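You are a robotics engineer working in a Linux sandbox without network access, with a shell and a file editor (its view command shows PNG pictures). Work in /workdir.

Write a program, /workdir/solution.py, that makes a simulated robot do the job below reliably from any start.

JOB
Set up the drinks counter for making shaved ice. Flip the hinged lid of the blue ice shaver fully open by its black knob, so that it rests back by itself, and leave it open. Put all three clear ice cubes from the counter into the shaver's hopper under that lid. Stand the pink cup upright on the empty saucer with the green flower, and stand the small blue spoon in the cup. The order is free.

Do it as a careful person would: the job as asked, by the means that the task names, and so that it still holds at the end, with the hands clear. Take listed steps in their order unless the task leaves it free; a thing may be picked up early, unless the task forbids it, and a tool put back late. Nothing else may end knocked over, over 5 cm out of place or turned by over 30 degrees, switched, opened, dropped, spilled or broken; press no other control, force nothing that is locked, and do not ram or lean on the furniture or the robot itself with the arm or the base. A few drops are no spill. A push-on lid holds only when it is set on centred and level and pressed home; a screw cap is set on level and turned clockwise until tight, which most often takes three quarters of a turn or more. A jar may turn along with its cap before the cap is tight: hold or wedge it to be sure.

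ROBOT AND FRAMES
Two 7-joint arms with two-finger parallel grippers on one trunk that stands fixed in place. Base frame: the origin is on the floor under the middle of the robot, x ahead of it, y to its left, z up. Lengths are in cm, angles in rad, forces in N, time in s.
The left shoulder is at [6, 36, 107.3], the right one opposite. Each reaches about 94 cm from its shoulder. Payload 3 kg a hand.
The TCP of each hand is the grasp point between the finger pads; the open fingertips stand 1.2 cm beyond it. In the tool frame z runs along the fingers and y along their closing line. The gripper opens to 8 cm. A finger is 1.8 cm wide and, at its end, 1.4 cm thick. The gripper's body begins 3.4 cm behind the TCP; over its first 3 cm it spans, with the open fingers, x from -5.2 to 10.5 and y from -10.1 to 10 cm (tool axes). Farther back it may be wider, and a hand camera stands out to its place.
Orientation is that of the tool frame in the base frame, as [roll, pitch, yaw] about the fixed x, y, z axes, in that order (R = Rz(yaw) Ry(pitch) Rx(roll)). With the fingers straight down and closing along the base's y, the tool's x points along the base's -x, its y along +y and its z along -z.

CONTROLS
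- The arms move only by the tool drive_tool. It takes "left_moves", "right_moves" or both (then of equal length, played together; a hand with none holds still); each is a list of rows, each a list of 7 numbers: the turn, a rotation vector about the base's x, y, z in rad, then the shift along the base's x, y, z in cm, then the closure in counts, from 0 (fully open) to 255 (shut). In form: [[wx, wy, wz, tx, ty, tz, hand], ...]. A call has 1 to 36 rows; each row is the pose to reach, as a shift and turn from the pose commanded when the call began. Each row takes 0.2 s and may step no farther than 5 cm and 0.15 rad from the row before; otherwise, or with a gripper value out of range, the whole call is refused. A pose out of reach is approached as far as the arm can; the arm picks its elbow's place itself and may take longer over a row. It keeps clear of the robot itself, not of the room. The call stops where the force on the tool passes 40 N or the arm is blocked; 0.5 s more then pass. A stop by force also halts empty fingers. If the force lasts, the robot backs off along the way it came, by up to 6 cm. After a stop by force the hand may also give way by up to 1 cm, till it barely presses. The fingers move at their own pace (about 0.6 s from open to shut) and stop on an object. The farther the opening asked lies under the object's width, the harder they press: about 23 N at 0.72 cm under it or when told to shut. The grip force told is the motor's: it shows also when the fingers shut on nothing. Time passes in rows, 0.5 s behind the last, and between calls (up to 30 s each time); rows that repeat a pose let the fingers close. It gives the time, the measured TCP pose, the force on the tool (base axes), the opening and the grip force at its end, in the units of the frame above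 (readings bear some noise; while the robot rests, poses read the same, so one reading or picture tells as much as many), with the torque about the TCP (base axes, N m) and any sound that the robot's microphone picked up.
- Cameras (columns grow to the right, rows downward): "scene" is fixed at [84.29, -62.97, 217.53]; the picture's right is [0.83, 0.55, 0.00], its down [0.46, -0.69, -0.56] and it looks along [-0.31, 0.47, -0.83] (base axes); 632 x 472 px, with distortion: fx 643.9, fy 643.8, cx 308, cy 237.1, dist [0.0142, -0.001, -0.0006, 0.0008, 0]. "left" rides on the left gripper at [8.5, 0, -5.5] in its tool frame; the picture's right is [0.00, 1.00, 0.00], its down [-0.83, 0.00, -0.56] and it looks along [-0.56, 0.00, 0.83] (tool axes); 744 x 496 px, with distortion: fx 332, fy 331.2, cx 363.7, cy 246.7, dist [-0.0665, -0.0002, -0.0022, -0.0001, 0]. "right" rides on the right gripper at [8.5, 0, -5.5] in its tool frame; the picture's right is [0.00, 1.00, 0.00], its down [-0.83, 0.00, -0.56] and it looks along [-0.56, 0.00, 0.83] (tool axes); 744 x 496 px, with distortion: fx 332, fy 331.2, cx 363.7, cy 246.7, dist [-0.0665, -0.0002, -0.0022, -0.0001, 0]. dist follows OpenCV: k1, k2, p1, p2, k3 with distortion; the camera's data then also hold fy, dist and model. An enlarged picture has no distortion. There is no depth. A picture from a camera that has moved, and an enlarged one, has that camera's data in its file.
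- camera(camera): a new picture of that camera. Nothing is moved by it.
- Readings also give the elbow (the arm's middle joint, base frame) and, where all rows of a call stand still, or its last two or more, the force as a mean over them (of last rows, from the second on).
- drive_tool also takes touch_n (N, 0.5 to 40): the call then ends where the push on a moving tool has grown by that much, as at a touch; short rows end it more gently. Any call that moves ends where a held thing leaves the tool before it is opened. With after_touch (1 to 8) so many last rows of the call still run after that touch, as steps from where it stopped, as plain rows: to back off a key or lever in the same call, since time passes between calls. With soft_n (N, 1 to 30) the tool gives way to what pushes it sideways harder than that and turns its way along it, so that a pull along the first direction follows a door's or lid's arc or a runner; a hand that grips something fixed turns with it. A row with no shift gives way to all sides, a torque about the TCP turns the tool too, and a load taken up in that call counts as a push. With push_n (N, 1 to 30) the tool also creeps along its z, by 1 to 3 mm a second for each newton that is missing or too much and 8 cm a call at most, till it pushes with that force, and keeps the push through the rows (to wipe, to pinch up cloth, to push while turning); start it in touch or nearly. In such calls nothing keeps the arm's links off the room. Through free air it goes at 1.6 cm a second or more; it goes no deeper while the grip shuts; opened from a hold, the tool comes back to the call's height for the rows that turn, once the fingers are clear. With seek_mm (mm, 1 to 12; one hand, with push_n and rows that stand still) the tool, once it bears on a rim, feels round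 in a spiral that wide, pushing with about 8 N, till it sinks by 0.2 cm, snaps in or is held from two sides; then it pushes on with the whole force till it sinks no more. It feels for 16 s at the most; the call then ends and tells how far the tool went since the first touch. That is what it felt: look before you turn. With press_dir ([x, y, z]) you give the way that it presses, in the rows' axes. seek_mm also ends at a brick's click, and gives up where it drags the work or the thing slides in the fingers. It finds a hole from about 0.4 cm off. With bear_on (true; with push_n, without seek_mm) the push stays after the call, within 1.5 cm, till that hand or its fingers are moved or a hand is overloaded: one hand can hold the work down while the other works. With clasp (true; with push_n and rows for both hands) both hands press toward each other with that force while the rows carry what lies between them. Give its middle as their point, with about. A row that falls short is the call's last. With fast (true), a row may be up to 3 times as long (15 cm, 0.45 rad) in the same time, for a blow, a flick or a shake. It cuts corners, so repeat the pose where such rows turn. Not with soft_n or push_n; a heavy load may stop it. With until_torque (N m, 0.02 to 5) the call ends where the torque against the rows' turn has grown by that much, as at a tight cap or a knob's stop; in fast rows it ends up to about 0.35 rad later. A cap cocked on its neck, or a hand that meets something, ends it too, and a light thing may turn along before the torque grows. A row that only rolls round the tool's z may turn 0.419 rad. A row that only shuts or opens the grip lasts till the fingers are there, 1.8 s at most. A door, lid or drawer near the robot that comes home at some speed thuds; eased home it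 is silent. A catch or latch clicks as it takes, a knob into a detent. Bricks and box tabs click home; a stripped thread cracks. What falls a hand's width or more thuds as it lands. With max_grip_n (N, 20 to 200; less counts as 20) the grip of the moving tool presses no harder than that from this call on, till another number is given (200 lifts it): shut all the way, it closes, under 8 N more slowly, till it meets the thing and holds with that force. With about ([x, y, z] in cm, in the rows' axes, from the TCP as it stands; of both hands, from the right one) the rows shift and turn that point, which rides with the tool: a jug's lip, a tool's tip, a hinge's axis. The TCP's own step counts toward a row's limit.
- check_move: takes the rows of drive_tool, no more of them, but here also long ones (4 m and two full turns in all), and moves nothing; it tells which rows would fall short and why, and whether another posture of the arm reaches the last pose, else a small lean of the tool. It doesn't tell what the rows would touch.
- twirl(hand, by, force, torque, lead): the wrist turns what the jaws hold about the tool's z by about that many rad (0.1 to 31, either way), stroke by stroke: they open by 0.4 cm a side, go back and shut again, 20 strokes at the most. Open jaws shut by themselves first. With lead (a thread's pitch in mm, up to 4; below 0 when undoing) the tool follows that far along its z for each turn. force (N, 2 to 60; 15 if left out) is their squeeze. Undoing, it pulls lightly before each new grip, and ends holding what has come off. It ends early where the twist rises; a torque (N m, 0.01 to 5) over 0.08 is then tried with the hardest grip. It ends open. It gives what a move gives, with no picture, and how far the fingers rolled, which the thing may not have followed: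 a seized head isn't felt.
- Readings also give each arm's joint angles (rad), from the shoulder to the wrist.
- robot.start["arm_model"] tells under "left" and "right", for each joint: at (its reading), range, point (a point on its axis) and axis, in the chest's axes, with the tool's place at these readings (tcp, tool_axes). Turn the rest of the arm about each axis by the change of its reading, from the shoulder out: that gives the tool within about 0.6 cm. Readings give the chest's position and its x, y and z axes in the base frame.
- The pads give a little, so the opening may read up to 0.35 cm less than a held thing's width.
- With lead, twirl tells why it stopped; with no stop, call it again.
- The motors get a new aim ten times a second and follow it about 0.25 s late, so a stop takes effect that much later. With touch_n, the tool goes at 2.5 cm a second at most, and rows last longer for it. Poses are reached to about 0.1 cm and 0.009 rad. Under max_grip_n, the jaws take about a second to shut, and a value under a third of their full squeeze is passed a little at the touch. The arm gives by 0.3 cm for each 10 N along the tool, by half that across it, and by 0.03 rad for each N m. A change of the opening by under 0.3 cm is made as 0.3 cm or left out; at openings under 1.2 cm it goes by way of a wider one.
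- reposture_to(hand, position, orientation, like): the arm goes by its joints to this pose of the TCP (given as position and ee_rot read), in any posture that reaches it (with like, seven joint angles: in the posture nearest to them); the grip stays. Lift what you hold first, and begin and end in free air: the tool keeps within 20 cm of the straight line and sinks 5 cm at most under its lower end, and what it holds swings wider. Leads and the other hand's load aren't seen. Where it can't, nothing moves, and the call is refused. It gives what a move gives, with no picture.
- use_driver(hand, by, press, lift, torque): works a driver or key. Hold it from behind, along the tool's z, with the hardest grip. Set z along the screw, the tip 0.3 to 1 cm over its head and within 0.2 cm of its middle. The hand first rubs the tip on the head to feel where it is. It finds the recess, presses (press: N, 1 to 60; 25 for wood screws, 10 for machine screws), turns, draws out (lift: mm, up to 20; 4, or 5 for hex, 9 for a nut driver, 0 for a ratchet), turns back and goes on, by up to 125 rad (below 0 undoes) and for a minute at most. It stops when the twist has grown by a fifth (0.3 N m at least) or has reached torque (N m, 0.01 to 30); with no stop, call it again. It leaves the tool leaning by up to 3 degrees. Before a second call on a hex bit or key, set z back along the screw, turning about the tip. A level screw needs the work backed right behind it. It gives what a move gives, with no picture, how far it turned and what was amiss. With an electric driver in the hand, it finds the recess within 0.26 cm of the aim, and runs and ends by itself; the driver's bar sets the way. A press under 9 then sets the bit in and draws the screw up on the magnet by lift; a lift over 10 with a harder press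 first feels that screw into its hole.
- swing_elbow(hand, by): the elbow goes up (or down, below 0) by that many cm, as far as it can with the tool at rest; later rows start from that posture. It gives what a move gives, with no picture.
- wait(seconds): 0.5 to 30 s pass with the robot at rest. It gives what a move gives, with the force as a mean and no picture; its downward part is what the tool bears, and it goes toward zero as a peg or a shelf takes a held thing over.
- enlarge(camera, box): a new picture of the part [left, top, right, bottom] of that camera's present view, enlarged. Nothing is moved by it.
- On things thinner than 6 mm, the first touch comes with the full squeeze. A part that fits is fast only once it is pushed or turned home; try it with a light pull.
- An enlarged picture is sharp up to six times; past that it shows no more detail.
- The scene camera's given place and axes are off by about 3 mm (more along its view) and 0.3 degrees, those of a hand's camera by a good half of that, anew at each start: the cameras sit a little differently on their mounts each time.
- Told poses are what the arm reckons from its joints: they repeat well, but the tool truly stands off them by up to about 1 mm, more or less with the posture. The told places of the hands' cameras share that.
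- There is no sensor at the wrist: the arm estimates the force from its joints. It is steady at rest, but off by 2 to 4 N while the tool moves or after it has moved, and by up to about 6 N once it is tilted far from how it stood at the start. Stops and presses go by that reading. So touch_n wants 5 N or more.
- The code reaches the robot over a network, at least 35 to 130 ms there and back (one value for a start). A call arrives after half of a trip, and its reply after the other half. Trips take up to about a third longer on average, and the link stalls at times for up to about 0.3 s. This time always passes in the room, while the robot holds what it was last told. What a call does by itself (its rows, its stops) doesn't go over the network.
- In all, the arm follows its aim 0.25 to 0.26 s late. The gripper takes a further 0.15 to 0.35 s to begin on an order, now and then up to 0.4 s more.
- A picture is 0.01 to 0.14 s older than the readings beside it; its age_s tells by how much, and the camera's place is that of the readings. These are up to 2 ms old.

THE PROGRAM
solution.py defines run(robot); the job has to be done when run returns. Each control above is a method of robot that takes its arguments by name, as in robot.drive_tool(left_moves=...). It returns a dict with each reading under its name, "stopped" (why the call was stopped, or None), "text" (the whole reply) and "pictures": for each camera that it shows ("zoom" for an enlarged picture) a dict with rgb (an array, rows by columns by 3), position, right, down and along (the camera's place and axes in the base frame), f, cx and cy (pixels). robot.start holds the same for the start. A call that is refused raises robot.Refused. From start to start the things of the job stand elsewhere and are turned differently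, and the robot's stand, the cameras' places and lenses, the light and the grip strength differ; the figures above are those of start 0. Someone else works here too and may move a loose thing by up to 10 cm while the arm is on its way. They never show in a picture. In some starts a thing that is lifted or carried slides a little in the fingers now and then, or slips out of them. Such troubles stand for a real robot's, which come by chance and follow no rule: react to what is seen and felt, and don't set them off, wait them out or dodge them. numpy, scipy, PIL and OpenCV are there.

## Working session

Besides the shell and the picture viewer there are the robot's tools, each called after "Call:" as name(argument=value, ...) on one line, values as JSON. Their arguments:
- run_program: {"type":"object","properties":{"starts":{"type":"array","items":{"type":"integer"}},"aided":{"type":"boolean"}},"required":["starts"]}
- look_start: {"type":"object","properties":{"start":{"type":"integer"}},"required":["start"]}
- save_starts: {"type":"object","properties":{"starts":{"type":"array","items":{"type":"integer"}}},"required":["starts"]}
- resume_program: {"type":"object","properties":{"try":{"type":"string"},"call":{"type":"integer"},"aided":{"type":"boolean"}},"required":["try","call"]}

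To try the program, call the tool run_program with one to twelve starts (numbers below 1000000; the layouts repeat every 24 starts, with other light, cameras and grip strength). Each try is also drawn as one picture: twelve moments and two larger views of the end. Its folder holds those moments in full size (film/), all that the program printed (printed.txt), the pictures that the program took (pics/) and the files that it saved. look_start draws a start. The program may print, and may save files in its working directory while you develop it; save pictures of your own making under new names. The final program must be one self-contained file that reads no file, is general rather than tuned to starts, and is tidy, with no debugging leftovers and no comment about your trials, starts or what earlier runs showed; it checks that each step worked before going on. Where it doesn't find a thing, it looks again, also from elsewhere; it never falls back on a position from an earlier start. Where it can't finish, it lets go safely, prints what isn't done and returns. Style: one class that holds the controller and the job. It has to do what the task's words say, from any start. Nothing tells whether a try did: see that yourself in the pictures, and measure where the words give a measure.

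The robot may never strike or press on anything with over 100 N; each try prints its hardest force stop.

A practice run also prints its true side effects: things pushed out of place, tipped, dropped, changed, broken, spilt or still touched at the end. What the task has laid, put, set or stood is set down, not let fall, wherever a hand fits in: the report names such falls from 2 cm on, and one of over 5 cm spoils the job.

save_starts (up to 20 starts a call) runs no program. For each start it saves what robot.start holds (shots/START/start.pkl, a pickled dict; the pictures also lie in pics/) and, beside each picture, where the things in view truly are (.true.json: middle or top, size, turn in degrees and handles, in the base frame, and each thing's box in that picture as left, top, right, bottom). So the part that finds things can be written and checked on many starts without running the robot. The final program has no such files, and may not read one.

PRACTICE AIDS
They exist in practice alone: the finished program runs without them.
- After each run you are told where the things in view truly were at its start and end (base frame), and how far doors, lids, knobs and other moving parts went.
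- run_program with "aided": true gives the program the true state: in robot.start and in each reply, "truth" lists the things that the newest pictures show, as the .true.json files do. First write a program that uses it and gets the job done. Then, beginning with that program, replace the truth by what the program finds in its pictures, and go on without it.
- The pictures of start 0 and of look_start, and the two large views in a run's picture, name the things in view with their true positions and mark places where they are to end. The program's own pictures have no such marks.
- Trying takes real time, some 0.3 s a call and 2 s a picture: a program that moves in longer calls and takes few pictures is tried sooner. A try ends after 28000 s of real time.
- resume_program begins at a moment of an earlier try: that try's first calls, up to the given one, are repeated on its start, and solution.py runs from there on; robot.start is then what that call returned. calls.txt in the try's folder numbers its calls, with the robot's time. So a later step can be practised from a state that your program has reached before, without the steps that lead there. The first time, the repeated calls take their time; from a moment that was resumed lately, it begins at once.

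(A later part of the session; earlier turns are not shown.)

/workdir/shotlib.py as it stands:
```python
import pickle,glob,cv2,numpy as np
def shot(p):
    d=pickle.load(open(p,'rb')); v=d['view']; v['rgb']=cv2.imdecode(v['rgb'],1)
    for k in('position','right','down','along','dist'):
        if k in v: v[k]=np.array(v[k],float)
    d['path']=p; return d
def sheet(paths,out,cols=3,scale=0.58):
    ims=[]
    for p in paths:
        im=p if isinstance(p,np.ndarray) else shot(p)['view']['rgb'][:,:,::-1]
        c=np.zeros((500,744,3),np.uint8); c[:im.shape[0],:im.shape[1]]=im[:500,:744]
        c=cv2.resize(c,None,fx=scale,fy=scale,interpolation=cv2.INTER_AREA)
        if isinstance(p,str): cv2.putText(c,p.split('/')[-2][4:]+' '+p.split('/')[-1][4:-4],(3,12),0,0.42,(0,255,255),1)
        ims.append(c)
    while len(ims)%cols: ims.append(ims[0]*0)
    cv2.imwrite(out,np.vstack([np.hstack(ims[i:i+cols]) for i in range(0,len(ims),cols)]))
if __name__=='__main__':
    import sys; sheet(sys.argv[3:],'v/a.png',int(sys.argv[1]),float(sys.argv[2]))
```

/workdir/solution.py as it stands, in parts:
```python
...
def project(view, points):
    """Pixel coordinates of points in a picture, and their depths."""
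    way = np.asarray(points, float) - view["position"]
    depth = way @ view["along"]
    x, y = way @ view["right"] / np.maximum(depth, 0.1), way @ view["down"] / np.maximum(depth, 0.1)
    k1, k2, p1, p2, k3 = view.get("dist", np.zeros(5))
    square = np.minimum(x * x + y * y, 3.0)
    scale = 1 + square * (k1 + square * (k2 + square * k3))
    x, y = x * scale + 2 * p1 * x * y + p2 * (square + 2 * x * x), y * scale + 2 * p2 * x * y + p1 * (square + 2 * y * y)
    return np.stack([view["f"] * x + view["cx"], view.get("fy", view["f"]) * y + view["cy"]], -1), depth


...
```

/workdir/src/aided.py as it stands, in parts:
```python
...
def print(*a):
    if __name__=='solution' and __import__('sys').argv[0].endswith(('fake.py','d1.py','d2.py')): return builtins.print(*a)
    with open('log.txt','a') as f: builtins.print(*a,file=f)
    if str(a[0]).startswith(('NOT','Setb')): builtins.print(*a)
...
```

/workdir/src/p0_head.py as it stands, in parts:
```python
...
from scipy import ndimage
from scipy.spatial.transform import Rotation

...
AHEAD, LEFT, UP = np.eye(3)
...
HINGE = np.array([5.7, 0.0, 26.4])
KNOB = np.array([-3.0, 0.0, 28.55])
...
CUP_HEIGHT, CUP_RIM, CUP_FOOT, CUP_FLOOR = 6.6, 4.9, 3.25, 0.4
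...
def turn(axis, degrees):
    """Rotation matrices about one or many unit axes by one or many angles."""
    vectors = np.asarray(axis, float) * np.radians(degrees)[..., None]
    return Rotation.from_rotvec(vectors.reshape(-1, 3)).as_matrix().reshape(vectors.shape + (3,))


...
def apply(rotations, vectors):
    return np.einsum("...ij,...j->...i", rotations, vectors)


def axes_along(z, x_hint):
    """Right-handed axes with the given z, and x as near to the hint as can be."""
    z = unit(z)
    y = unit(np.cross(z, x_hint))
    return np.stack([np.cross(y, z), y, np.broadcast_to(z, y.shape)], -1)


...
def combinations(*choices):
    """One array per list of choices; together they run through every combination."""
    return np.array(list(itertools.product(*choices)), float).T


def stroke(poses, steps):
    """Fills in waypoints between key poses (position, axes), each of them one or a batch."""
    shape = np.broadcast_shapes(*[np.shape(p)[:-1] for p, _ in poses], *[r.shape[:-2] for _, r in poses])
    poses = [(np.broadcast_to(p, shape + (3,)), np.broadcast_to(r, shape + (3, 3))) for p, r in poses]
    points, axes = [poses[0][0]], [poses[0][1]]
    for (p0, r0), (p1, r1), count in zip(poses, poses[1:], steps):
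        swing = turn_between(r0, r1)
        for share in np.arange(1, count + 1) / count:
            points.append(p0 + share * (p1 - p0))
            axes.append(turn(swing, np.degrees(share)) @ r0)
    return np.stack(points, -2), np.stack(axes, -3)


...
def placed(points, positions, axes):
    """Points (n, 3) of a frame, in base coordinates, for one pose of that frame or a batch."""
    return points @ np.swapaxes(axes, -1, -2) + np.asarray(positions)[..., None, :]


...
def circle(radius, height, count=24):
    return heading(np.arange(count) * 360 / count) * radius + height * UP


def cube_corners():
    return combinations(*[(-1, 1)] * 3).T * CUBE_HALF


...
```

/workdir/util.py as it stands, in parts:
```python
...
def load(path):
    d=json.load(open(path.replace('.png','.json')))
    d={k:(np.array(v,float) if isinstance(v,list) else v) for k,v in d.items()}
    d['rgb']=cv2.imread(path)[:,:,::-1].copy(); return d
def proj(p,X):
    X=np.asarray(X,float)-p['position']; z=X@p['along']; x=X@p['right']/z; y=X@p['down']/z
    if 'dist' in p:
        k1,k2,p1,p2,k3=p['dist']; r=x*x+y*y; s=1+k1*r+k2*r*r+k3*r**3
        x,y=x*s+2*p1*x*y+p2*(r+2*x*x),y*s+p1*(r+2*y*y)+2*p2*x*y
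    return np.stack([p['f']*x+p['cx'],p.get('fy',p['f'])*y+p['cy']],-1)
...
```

View /workdir/v/a.png

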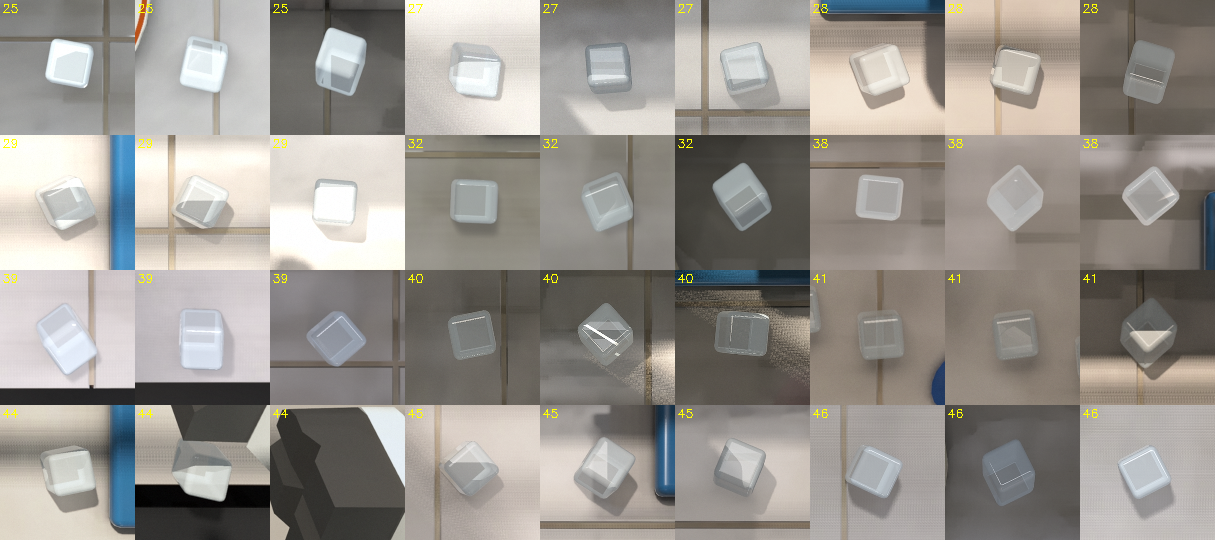

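```bash
cd /workdir && python3 shotlib.py 3 0.6 runs/010_start{25,29,40,44,39,32}/shot001*.pkl runs/010_start{29,40,44}/shot002*.pkl
```

```text
(no output)
```

View /workdir/v/a.png

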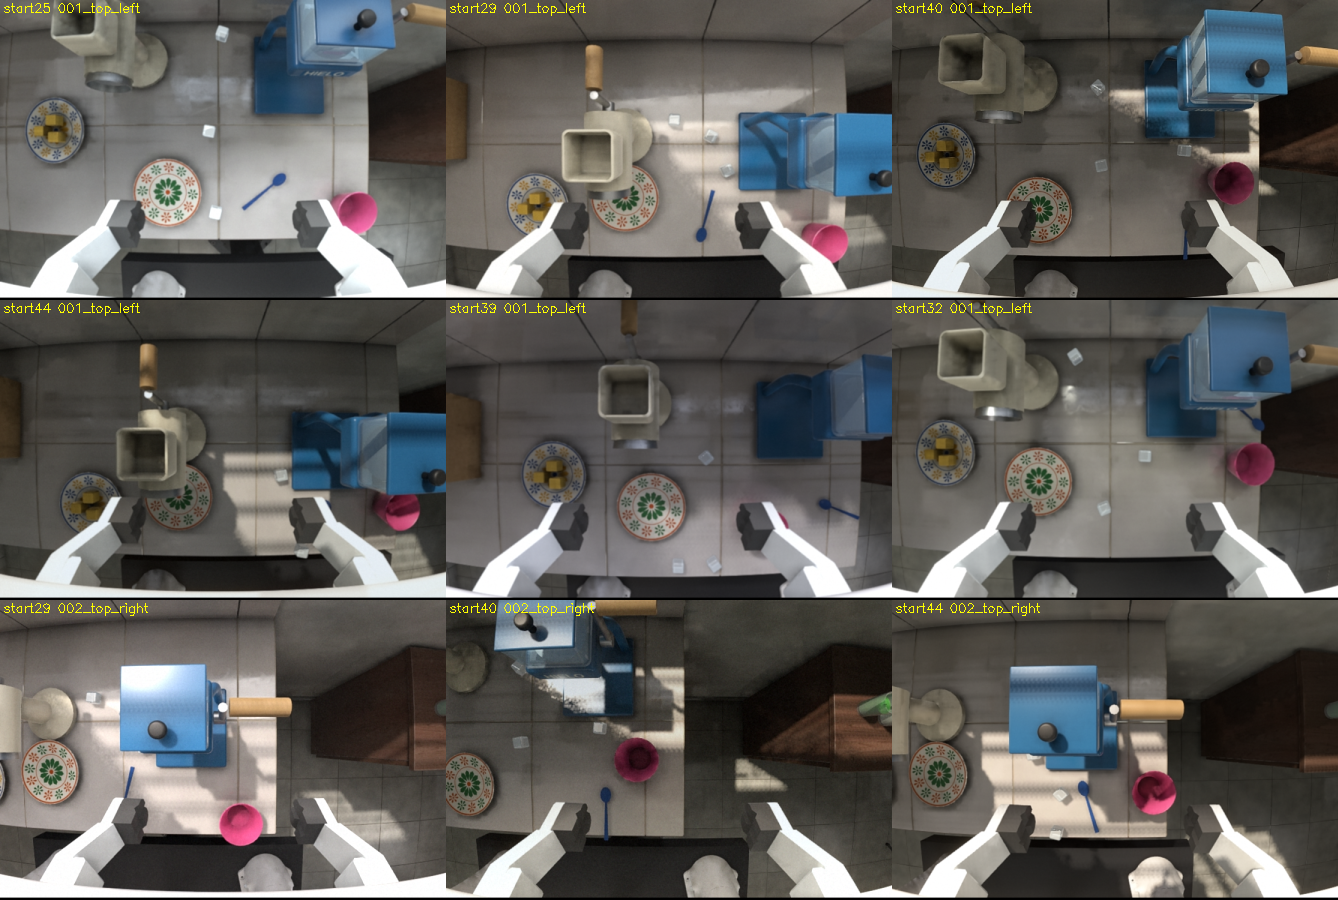

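```bash
cd /workdir && cat > data.py <<'E'
import glob,json,pickle,numpy as np,cv2
from shotlib import shot
def startshots(n):
    st=pickle.load(open(f'shots/{n}/start.pkl','rb')); out=[]
    for c,v in st['pictures'].items():
        t=json.load(open(f'shots/{n}/pics/000_{c}.true.json'))
        v={k:(np.array(x,float) if isinstance(x,(list,tuple)) else x) for k,x in v.items()}
        out.append(dict(view=v,truth=t if isinstance(t,list) else t['things'],camera=c,tag='start',path=f'shots/{n}/{c}'))
    return out
def runshots(pat,runs='runs/01*'): return (shot(p) for p in sorted(glob.glob(f'{runs}/shot*_{pat}*.pkl')))
def things(d,name): return [t for t in d['truth'] if t['name']==name and 'centre' in t]
E
python3 - <<'E'
from data import *
from util import *
import itertools
S={}
def add(name,d,pts):
    uv=proj(d['view'],np.array(pts)); H,W=d['view']['rgb'].shape[:2]
    ok=(uv[:,0]>2)&(uv[:,0]<W-3)&(uv[:,1]>2)&(uv[:,1]<(330 if d['camera']!='scene' else H-3))
    if ok.sum()<len(pts)*0.7: return
    uv=uv[ok].round().astype(int); px=d['view']['rgb'][uv[:,1],uv[:,0]]
    S.setdefault(name,[]).append(np.median(px,0))
a=np.radians(np.arange(0,360,15)); C=np.c_[np.cos(a),np.sin(a),0*a]
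for d in itertools.chain(runshots('top_'),runshots('over_'),runshots('cupclose'),runshots('spoonclose'),*[startshots(n) for n in range(24)]):
    for t in things(d,'sundae cup'): add('cup',d,t['centre']+C*3.5+[0,0,2.5])
    for t in things(d,'enamel spoon'):
        if t['tilt']<5: y=np.radians(t['yaw']); add('spoon',d,t['centre']+5*np.array([np.cos(y),np.sin(y),0])+C*0.5)
    for t in things(d,'ice shaver'):
        add('base',d,t['centre']+np.array([[x,y,-11.6] for x in(-9,-8) for y in range(-8,9,2)]))
        add('wood',d,t['centre']+np.array([[0,y,13.5] for y in range(-15,-9)]))
    for t in things(d,'ice shaver lid'):
        if t['now']<1: add('lid',d,t['centre']+C*4+[0,0,0.1]); add('knob',d,t['handles'][0]+C*0.4+[0,0,0.3])
    for t in things(d,'talavera saucer'):
        if t['centre'][1]<40: add('ring',d,t['centre']+C*8.07+[0,0,0.9]); add('flower',d,t['centre']+C*2.6)
    for t in things(d,'rotary grater'): add('grater',d,t['centre']+np.array([[x,y,12.7] for x in(-2.5,) for y in (-3.3,3.3)]))
    add('counter',d,[[x,y,90] for x in (40,45,50) for y in (0,5,10,15)])
for k,v in S.items():
    v=np.array(v); hsv=cv2.cvtColor((v/255).astype(np.float32)[None],cv2.COLOR_RGB2HSV)[0]
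    h=hsv[:,0]; 
    if k in('cup','ring','counter'): h=(h+180)%360-180
    q=[2,10,25,50,75,90,98]
    print(k,len(v),'h',np.percentile(h,q).round(),'s',np.percentile(hsv[:,1],q).round(2),'v',np.percentile(hsv[:,2],q).round(2))
E
```

```text
spoon 165 h [ 36. 217. 218. 219. 221. 224. 285.] s [0.03 0.28 0.52 0.61 0.65 0.67 0.69] v [0.21 0.27 0.35 0.44 0.58 0.68 0.89]
base 89 h [203. 205. 206. 208. 209. 211. 214.] s [0.09 0.31 0.46 0.53 0.6  0.64 0.66] v [0.2  0.22 0.27 0.35 0.46 0.67 0.78]
wood 56 h [30. 32. 32. 33. 35. 36. 38.] s [0.08 0.38 0.4  0.44 0.48 0.5  0.51] v [0.35 0.45 0.53 0.58 0.72 0.83 0.87]
knob 68 h [  3.  21.  27.  35. 172. 217. 237.] s [0.02 0.02 0.04 0.1  0.14 0.16 0.42] v [0.15 0.19 0.23 0.36 0.52 0.61 0.88]
grater 64 h [ 3. 34. 38. 43. 47. 58. 65.] s [0.01 0.04 0.08 0.12 0.19 0.21 0.27] v [0.33 0.4  0.46 0.64 0.77 0.93 1.  ]
cup 197 h [-28. -24. -21. -19. -16. -14.  30.] s [0.14 0.58 0.61 0.64 0.67 0.69 0.73] v [0.27 0.32 0.39 0.48 0.59 0.67 0.8 ]
ring 185 h [-8.  9. 14. 20. 24. 30. 46.] s [0.06 0.16 0.22 0.29 0.36 0.42 0.54] v [0.34 0.38 0.48 0.59 0.69 0.81 0.93]
flower 190 h [ 33. 101. 114. 126. 341. 347. 353.] s [0.07 0.16 0.33 0.42 0.49 0.53 0.59] v [0.15 0.22 0.27 0.34 0.42 0.58 0.83]
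counter 193 h [-91.   7.  22.  30.  37.  53. 120.] s [0.01 0.03 0.05 0.09 0.14 0.18 0.25] v [0.36 0.47 0.56 0.68 0.81 0.9  0.99]
lid 57 h [200. 204. 206. 208. 210. 213. 220.] s [0.05 0.17 0.3  0.47 0.63 0.65 0.68] v [0.37 0.45 0.53 0.67 0.78 0.9  0.98]
```

```bash
cd /workdir && cat > src/p1_vision.py <<'E'
def project(view, points):
    """Pixel coordinates of points in a picture, and their depths."""
    x, y, depth = np.moveaxis((points - view["position"]) @ np.array([view["right"], view["down"], view["along"]]).T, -1, 0)
    x, y = x / np.maximum(depth, 0.1), y / np.maximum(depth, 0.1)
    if "dist" in view:
        k1, k2, p1, p2, k3 = view["dist"]
        square = np.minimum(x * x + y * y, 3.0)
        scale = 1 + square * (k1 + square * (k2 + square * k3)) + 2 * (p1 * y + p2 * x)
        x, y = x * scale + p2 * square, y * scale + p1 * square
    return np.stack([view["f"] * x + view["cx"], view.get("fy", view["f"]) * y + view["cy"]], -1), depth


def look_up(image, pixels):
    """The image's values at pixel coordinates (n, 2); zero outside of it."""
    padded = np.zeros((len(pixels) // 1024 + 1, 1024, 2), np.float32)
    padded.reshape(-1, 2)[:len(pixels)] = np.clip(pixels, -9, 9999)
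    return cv2.remap(image, padded, None, cv2.INTER_LINEAR).reshape(-1, *image.shape[2:])[:len(pixels)]


def paint_map(view, name, scale):
    """How well each pixel shows a paint, from 0 to 1. Ice shows as a little bluer than what lies round it."""
    key = name, round(np.log2(scale)) if name == "ice" else 0
    if key not in view:
        rgb = cv2.GaussianBlur(view["rgb"].astype(np.float32), (0, 0), 0.7) + 6
        if name == "ice":
            blue = cv2.GaussianBlur(np.log(rgb[..., 2] / rgb[..., 0]), (0, 0), 0.15 * 2 ** key[1])
            coarse = cv2.resize(blue, None, fx=2.0 ** -key[1], fy=2.0 ** -key[1], interpolation=cv2.INTER_AREA)
            excess = blue - cv2.resize(ndimage.median_filter(coarse, 9), blue.shape[::-1])
            view[key] = np.clip(excess / 0.04, 0, 1) * np.clip((0.4 - np.abs(blue)) / 0.1, 0, 1)
        else:
            middle, spread, palest = PAINTS[name]
            hue, saturation, _ = cv2.split(cv2.cvtColor(rgb, cv2.COLOR_RGB2HSV))
            off = np.abs((hue - middle + 180) % 360 - 180)
            view[key] = np.clip(2.5 - 1.5 * off / spread, 0, 1) * np.clip((saturation - palest) / 0.15, 0, 1)
    return view[key]


def edge_map(view, blur, faint):
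    """Edges as vectors at twice their angle, of length 1 on a clear edge.

    faint gives the steps in brightness and in colour, both as logarithms, that are only just an edge.
    """
    key = round(2 * np.log2(max(blur, 1.0))), faint
    if key not in view:
        blur = 2 ** (key[0] / 2)
        red, green, blue = cv2.split(np.log(cv2.GaussianBlur(view["rgb"].astype(np.float32), (0, 0), blur) + 12))
        field = 0
        for layer in (green / faint[0], (red - green) / faint[1], (blue - green) / faint[1]):
            down, right = np.gradient(2.5 * blur * layer)
            field = field + np.dstack([down * down - right * right, -2 * right * down])
        strongest = ndimage.maximum_filter(np.hypot(field[..., 0], field[..., 1]), 2 * round(1.2 * blur) + 1)
        view[key] = (field / (strongest[..., None] + 1)).astype(np.float32)
    return view[key]


def outline(*bodies, step=0.7):
    """Pieces of the edges of convex bodies, which are given by their corners.

    A piece is its middle, its span and the normals of the two faces that meet in it.
    """
    pieces = []
    for corners in bodies:
        hull = ConvexHull(corners)
        for face, corner in np.argwhere(hull.neighbors > np.arange(len(hull.neighbors))[:, None]):
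            normals = hull.equations[[face, hull.neighbors[face, corner]], :3]
            start, end = corners[np.delete(hull.simplices[face], corner)]
            count = int(np.ceil(np.linalg.norm(end - start) / step))
            if normals[0] @ normals[1] < 0.9999:
                pieces += [[start + (i + 0.5) / count * (end - start), (end - start) / count, *normals] for i in range(count)]
    return np.array(pieces)


def drawn(loop):
    """Pieces of a closed line that shows from all sides."""
    following = np.roll(loop, 1, 0)
    return np.stack(np.broadcast_arrays((loop + following) / 2, following - loop, UP, -UP), 1)


def slab(half_x, half_y, low, high, corner=0.0, middle=(0, 0)):
    """Corners of an upright block whose upright edges are cut off by so much."""
    x, y, z, cut = combinations([-1, 1], [-1, 1], [low, high], [0, corner])
    return np.c_[middle[0] + x * (half_x - cut), middle[1] + y * (half_y - corner + cut), z]


def roller(start, end, radius):
    """Corners of a cylinder."""
    start, end = np.array(start, float), np.array(end, float)
    ring = circle(radius, 0, 16) @ axes_along(end - start, [0.48, 0.6, 0.64]).T
    return np.r_[start + ring, end + ring]


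def agreement(views, looks, frames, blur):
    """How well a thing agrees with the pictures in each of a batch of frames: in its edges and in its paint."""
    positions, axes = frames
    count = len(positions)
    totals = np.zeros((4, count))
    middles, spans, first, second = np.moveaxis(looks["edges"], 1, 0)
    for view in views:
        scale = view["f"] / np.linalg.norm(positions.mean(0) - view["position"])
        eye = apply(np.swapaxes(axes, 1, 2), view["position"] - positions)
        facing = [eye @ normals.T > np.sum(middles * normals, 1) for normals in (first, second)]
        frame, piece = np.nonzero(facing[0] != facing[1])
        start, end = (project(view, placed(middles + side * spans, positions, axes)[frame, piece])[0] for side in (-0.5, 0.5))
        (right, down), pixels = (end - start).T, (start + end) / 2
        length = np.hypot(right, down) + 1e-6
        field, free = look_up(edge_map(view, blur * scale, looks["faint"]), pixels).T, look_up(view["free"], pixels)
        along = (field[0] * (right * right - down * down) + field[1] * 2 * right * down) / length
        totals[0] += np.bincount(frame, along * free, count) / np.sqrt(scale)
        totals[1] += np.bincount(frame, length * (free + 0.02), count) / np.sqrt(scale)
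        for name, spots in looks["paint"].items():
            pixels = project(view, placed(spots, positions, axes))[0].reshape(-1, 2)
            free = look_up(view["free"], pixels).reshape(count, -1)
            shown = look_up(paint_map(view, name, scale), pixels).reshape(count, -1)
            totals[2:] += np.sqrt(scale) * np.array([(shown * free).sum(1), (free + 0.02).sum(1)])
    return totals[0] / totals[1], totals[2] / np.maximum(totals[3], 1e-6)


E
cat > src/p1b_looks.py <<'E'
PAINTS = {"pink": (340, 14, 0.3), "teal": (208, 12, 0.15), "navy": (222, 10, 0.25), "green": (125, 45, 0.15),
          "orange": (12, 16, 0.15), "wood": (33, 8, 0.28), "white": (0, 400, -1)}
SPOON_BOWL = circle(1.0, 0, 16) * [2.0, 1.4, 0] + 5 * AHEAD
LOOKS = {
    "cube": {"edges": outline(np.concatenate([cube_corners() * np.where(axis > 0, 1, 0.87) for axis in np.eye(3)]), step=0.85),
             "faint": (0.04, 0.03), "paint": {"ice": np.r_[circle(1.0, 0, 8), [np.zeros(3)]]}},
    "cup": {"edges": outline(np.r_[circle(CUP_RIM, CUP_HEIGHT), circle(CUP_FOOT, 0)], step=1.2),
            "faint": (1.0, 0.2), "paint": {"pink": np.r_[circle(4.2, 5.8, 12), circle(2.9, 1.0, 8)]}},
    "saucer": {"edges": np.r_[drawn(circle(7.9, 1.9, 36)), drawn(circle(8.25, 2.0, 36)), drawn(circle(4.5, 1.1, 24))],
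               "faint": (0.3, 0.1), "paint": {"green": circle(2.6, 1.0, 18), "orange": circle(8.07, 1.95, 36)}},
    "spoon": {"edges": outline(np.array([[x, side * y, z] for x, y in ((-7, 0.55), (3, 0.22)) for side in (-1, 1) for z in (-0.2, 0.05)]),
                               np.r_[SPOON_BOWL + 0.2 * UP, SPOON_BOWL * [0.8, 0.8, 1] + [1, 0, -0.2]]),
              "faint": (1.0, 0.2), "paint": {"navy": np.r_[np.arange(-6.5, 6.6, 1.0)[:, None] * AHEAD, circle(0.9, 0, 6) + 5 * AHEAD]}},
    "shaver": {"edges": outline(slab(10, 9, 0, 1.4, 0.6), slab(6.2, 6.2, 15.5, 20.4, 0.8), slab(5.2, 5.2, 20.4, 26, 0.5),
                                roller([0, -8.2, 26.5], [0, -16.2, 26.5], 1.2), step=1.0),
               "faint": (0.15, 0.1), "paint": {"teal": np.r_[slab(8.5, 7.5, 1.0, 1.4, 3), slab(5.5, 5.5, 16.5, 19.5, 2)],
                                               "wood": np.linspace([0, -9, 26.5], [0, -15.5, 26.5], 6)}},
    "lid": {"edges": outline(slab(5.4, 5.5, 26.1, 26.6, 0.3, (0.1, 0)), roller(KNOB - 0.45 * UP, KNOB + 0.4 * UP, 1.1)),
            "faint": (0.15, 0.1), "paint": {"teal": slab(4.6, 4.6, 26.2, 26.5, 2)}},
    "grater": {"edges": outline(roller([0, 0, 0], [0, 0, 0.8], 7), roller([-10, 0, 15.5], [3, 0, 15.5], 4.4),
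                                slab(3.45, 3.5, 19, 25.5, 0.5, (-3.95, 0)), roller([5, 0, 23], [12, 0, 23], 1.2), step=1.0),
               "faint": (0.15, 0.1), "paint": {"wood": np.linspace([5.5, 0, 23], [11.5, 0, 23], 6)}},
}


E
sed -i 's/^from scipy.spatial.transform import Rotation/from scipy.spatial import ConvexHull\nfrom scipy.spatial.transform import Rotation/' src/p0_head.py
cat > vt.py <<'E'
# vision test helpers
import numpy as np,cv2,glob,time,itertools
from data import *
exec(open('src/p0_head.py').read()+open('src/p1_vision.py').read()+open('src/p1b_looks.py').read())
np.set_printoptions(precision=2,suppress=True,linewidth=170)
def truths(d):
    o={}
    for t in things(d,'ice shaver lid'):
        f=np.array(t['pivot'])-HINGE; o['shaver']=[(f,np.eye(3))]; R=turn(LEFT,float(t['now'])); o['lid']=[(f+HINGE-R@HINGE,R)]; o['angle']=t['now']; o['grater']=[(f+[4,38,0],np.eye(3))]
    for t in things(d,'sundae cup'): o['cup']=[(np.array(t['centre'])-3.3*UP,np.eye(3))]
    for t in things(d,'talavera saucer'):
        if t['centre'][1]<38: o['saucer']=[(np.array(t['centre'])-UP,np.eye(3))]
    for t in things(d,'enamel spoon'): o['spoon']=[(np.array(t['centre']),turn(UP,t['yaw'])@turn(LEFT,float(t['tilt'])))]
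    for t in things(d,'ice cube'): o.setdefault('cube',[]).append((np.array(t['centre']),turn(UP,t['yaw'])))
    return o
def overlay(view,items,zoom=1):
    im=cv2.resize(view['rgb'][:,:,::-1],None,fx=zoom,fy=zoom,interpolation=cv2.INTER_CUBIC)
    for name,(p,R),col in items:
        m,s,a,b=np.moveaxis(LOOKS[name]['edges'],1,0); eye=R.T@(view['position']-p)
        on=(((eye-m)*a).sum(1)>0)!=(((eye-m)*b).sum(1)>0)
        uv,dep=project(view,placed(m[on],p,R))
        for u in (uv[dep>1]+0.5)*zoom-0.5:
            if abs(u).max()<5000: cv2.circle(im,tuple(int(x) for x in (u*16).round()),16,col,-1,cv2.LINE_AA,4)
    return im
def crop(im,view,c,r,zoom=1,size=300):
    uv,dep=project(view,np.array(c,float)); h=r*view['f']/dep*zoom; uv=uv*zoom
    M=np.array([[1,0,h-uv[0]],[0,1,h-uv[1]]])*(size/(2*h)); return cv2.warpAffine(im,M,(size,size),flags=cv2.INTER_AREA)
def tile(ims,cols,out='v/a.png'):
    ims=list(ims)
    while len(ims)%cols: ims.append(ims[0]*0)
    cv2.imwrite(out,np.vstack([np.hstack(ims[i:i+cols]) for i in range(0,len(ims),cols)]))
E
python3 - <<'E'
from vt import *
ims=[]
for pat in ('runs/010_start25/shot*_shaver_*','runs/010_start29/shot*_shaver_*','runs/010_start40/shot*_knobclose*','runs/010_start32/shot*_overhopper*'):
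    for p in sorted(glob.glob(pat))[:2]:
        d=shot(p); T=truths(d)
        ims.append(cv2.resize(overlay(d['view'],[(k,f,(0,255,255) if k!='lid' else (0,0,255)) for k in LOOKS for f in T.get(k,[])]),(660,440),interpolation=cv2.INTER_AREA))
tile([ims[i] for i in (0,1,3,4,5,2)],2)
E
```

```text
(no output)
```

View /workdir/v/a.png

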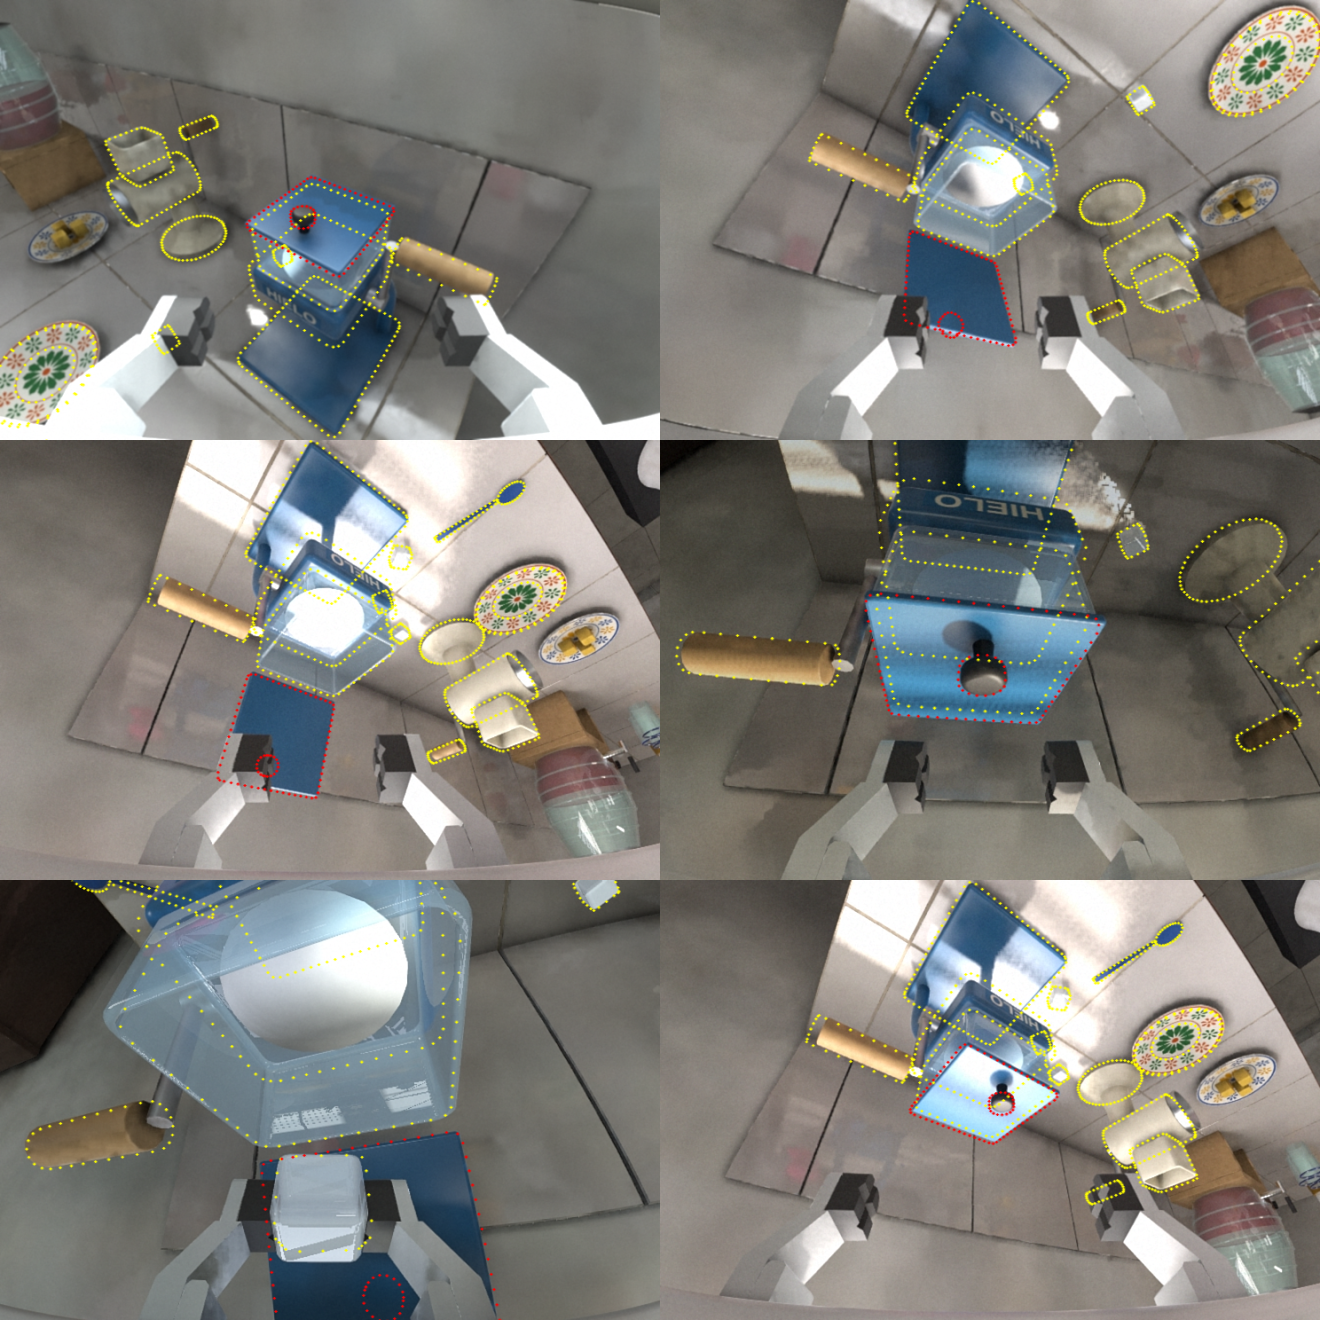

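```bash
cd /workdir && python3 - <<'E'
from vt import *
for run in sorted(glob.glob('runs/010_*')):
    last={}; prev=None
    for p in sorted(glob.glob(run+'/shot*.pkl')):
        d=pickle.load(open(p,'rb')); T=truths(d); held=[l['name'] for l in d['load'].values() if l]
        for k in('shaver','cup','saucer','spoon'):
            if k in T:
                f=T[k][0][0]
                if k in last and np.linalg.norm(f-last[k][0])>0.5 and f[2]<90.5 and last[k][0][2]<90.5: print(run[9:],k,last[k][0],f,last[k][1],p.split('shot')[1][:-4])
                last[k]=(f,p.split('shot')[1][:-4])
        for c,_ in T.get('cube',[]):
            seen=last.setdefault('cubes',[])
            if c[2]<95 and all(np.linalg.norm(c-s)>0.5 for s in seen):
                seen.append(c)
                if len(seen)>3: print(run[9:],'cube',c,np.array(seen[:3])[:,:2].tolist(),p.split('shot')[1][:-4])
E
```

```text
start25 cube [64.6 17.1 91.3] [[60.2, 17.4], [39.8, 15.8], [85.1, 14.1]] 022_cubeclose_left
start25 cup [ 40.7 -17.5  90. ] [ 46.1 -14.4  90. ] 026_over_left 027_cupclose_left
start25 cup [ 46.1 -14.4  90. ] [43.6 -9.1 90. ] 028_cupclose_left 029_over_scene
start27 cup [55.6 -4.5 90. ] [50.8  1.4 90. ] 025_over_right 026_cupclose_right
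start28 cube [ 58.4 -13.   92.8] [[51.3, -2.8], [52.2, 9.0], [81.4, 9.0]] 030_spoonclose_left
start28 spoon [41.4 -0.2 90.2] [41.7  0.2 90.2] 030_spoonclose_left 031_over_scene
start32 spoon [ 65.3 -20.   90.2] [41.5 -1.  90.2] 033_spoonclose_right 034_over_scene
start38 spoon [39.1 11.3 90.2] [35.5 -1.  90.2] 036_spoonclose_left 037_over_scene
start41 spoon [45.7  2.6 90.2] [50.2  7.2 90.2] 031_spoonclose_left 032_over_scene
start41 spoon [50.2  7.2 90.2] [45.6  9.  90.2] 034_spoonclose_left 035_over_scene
```

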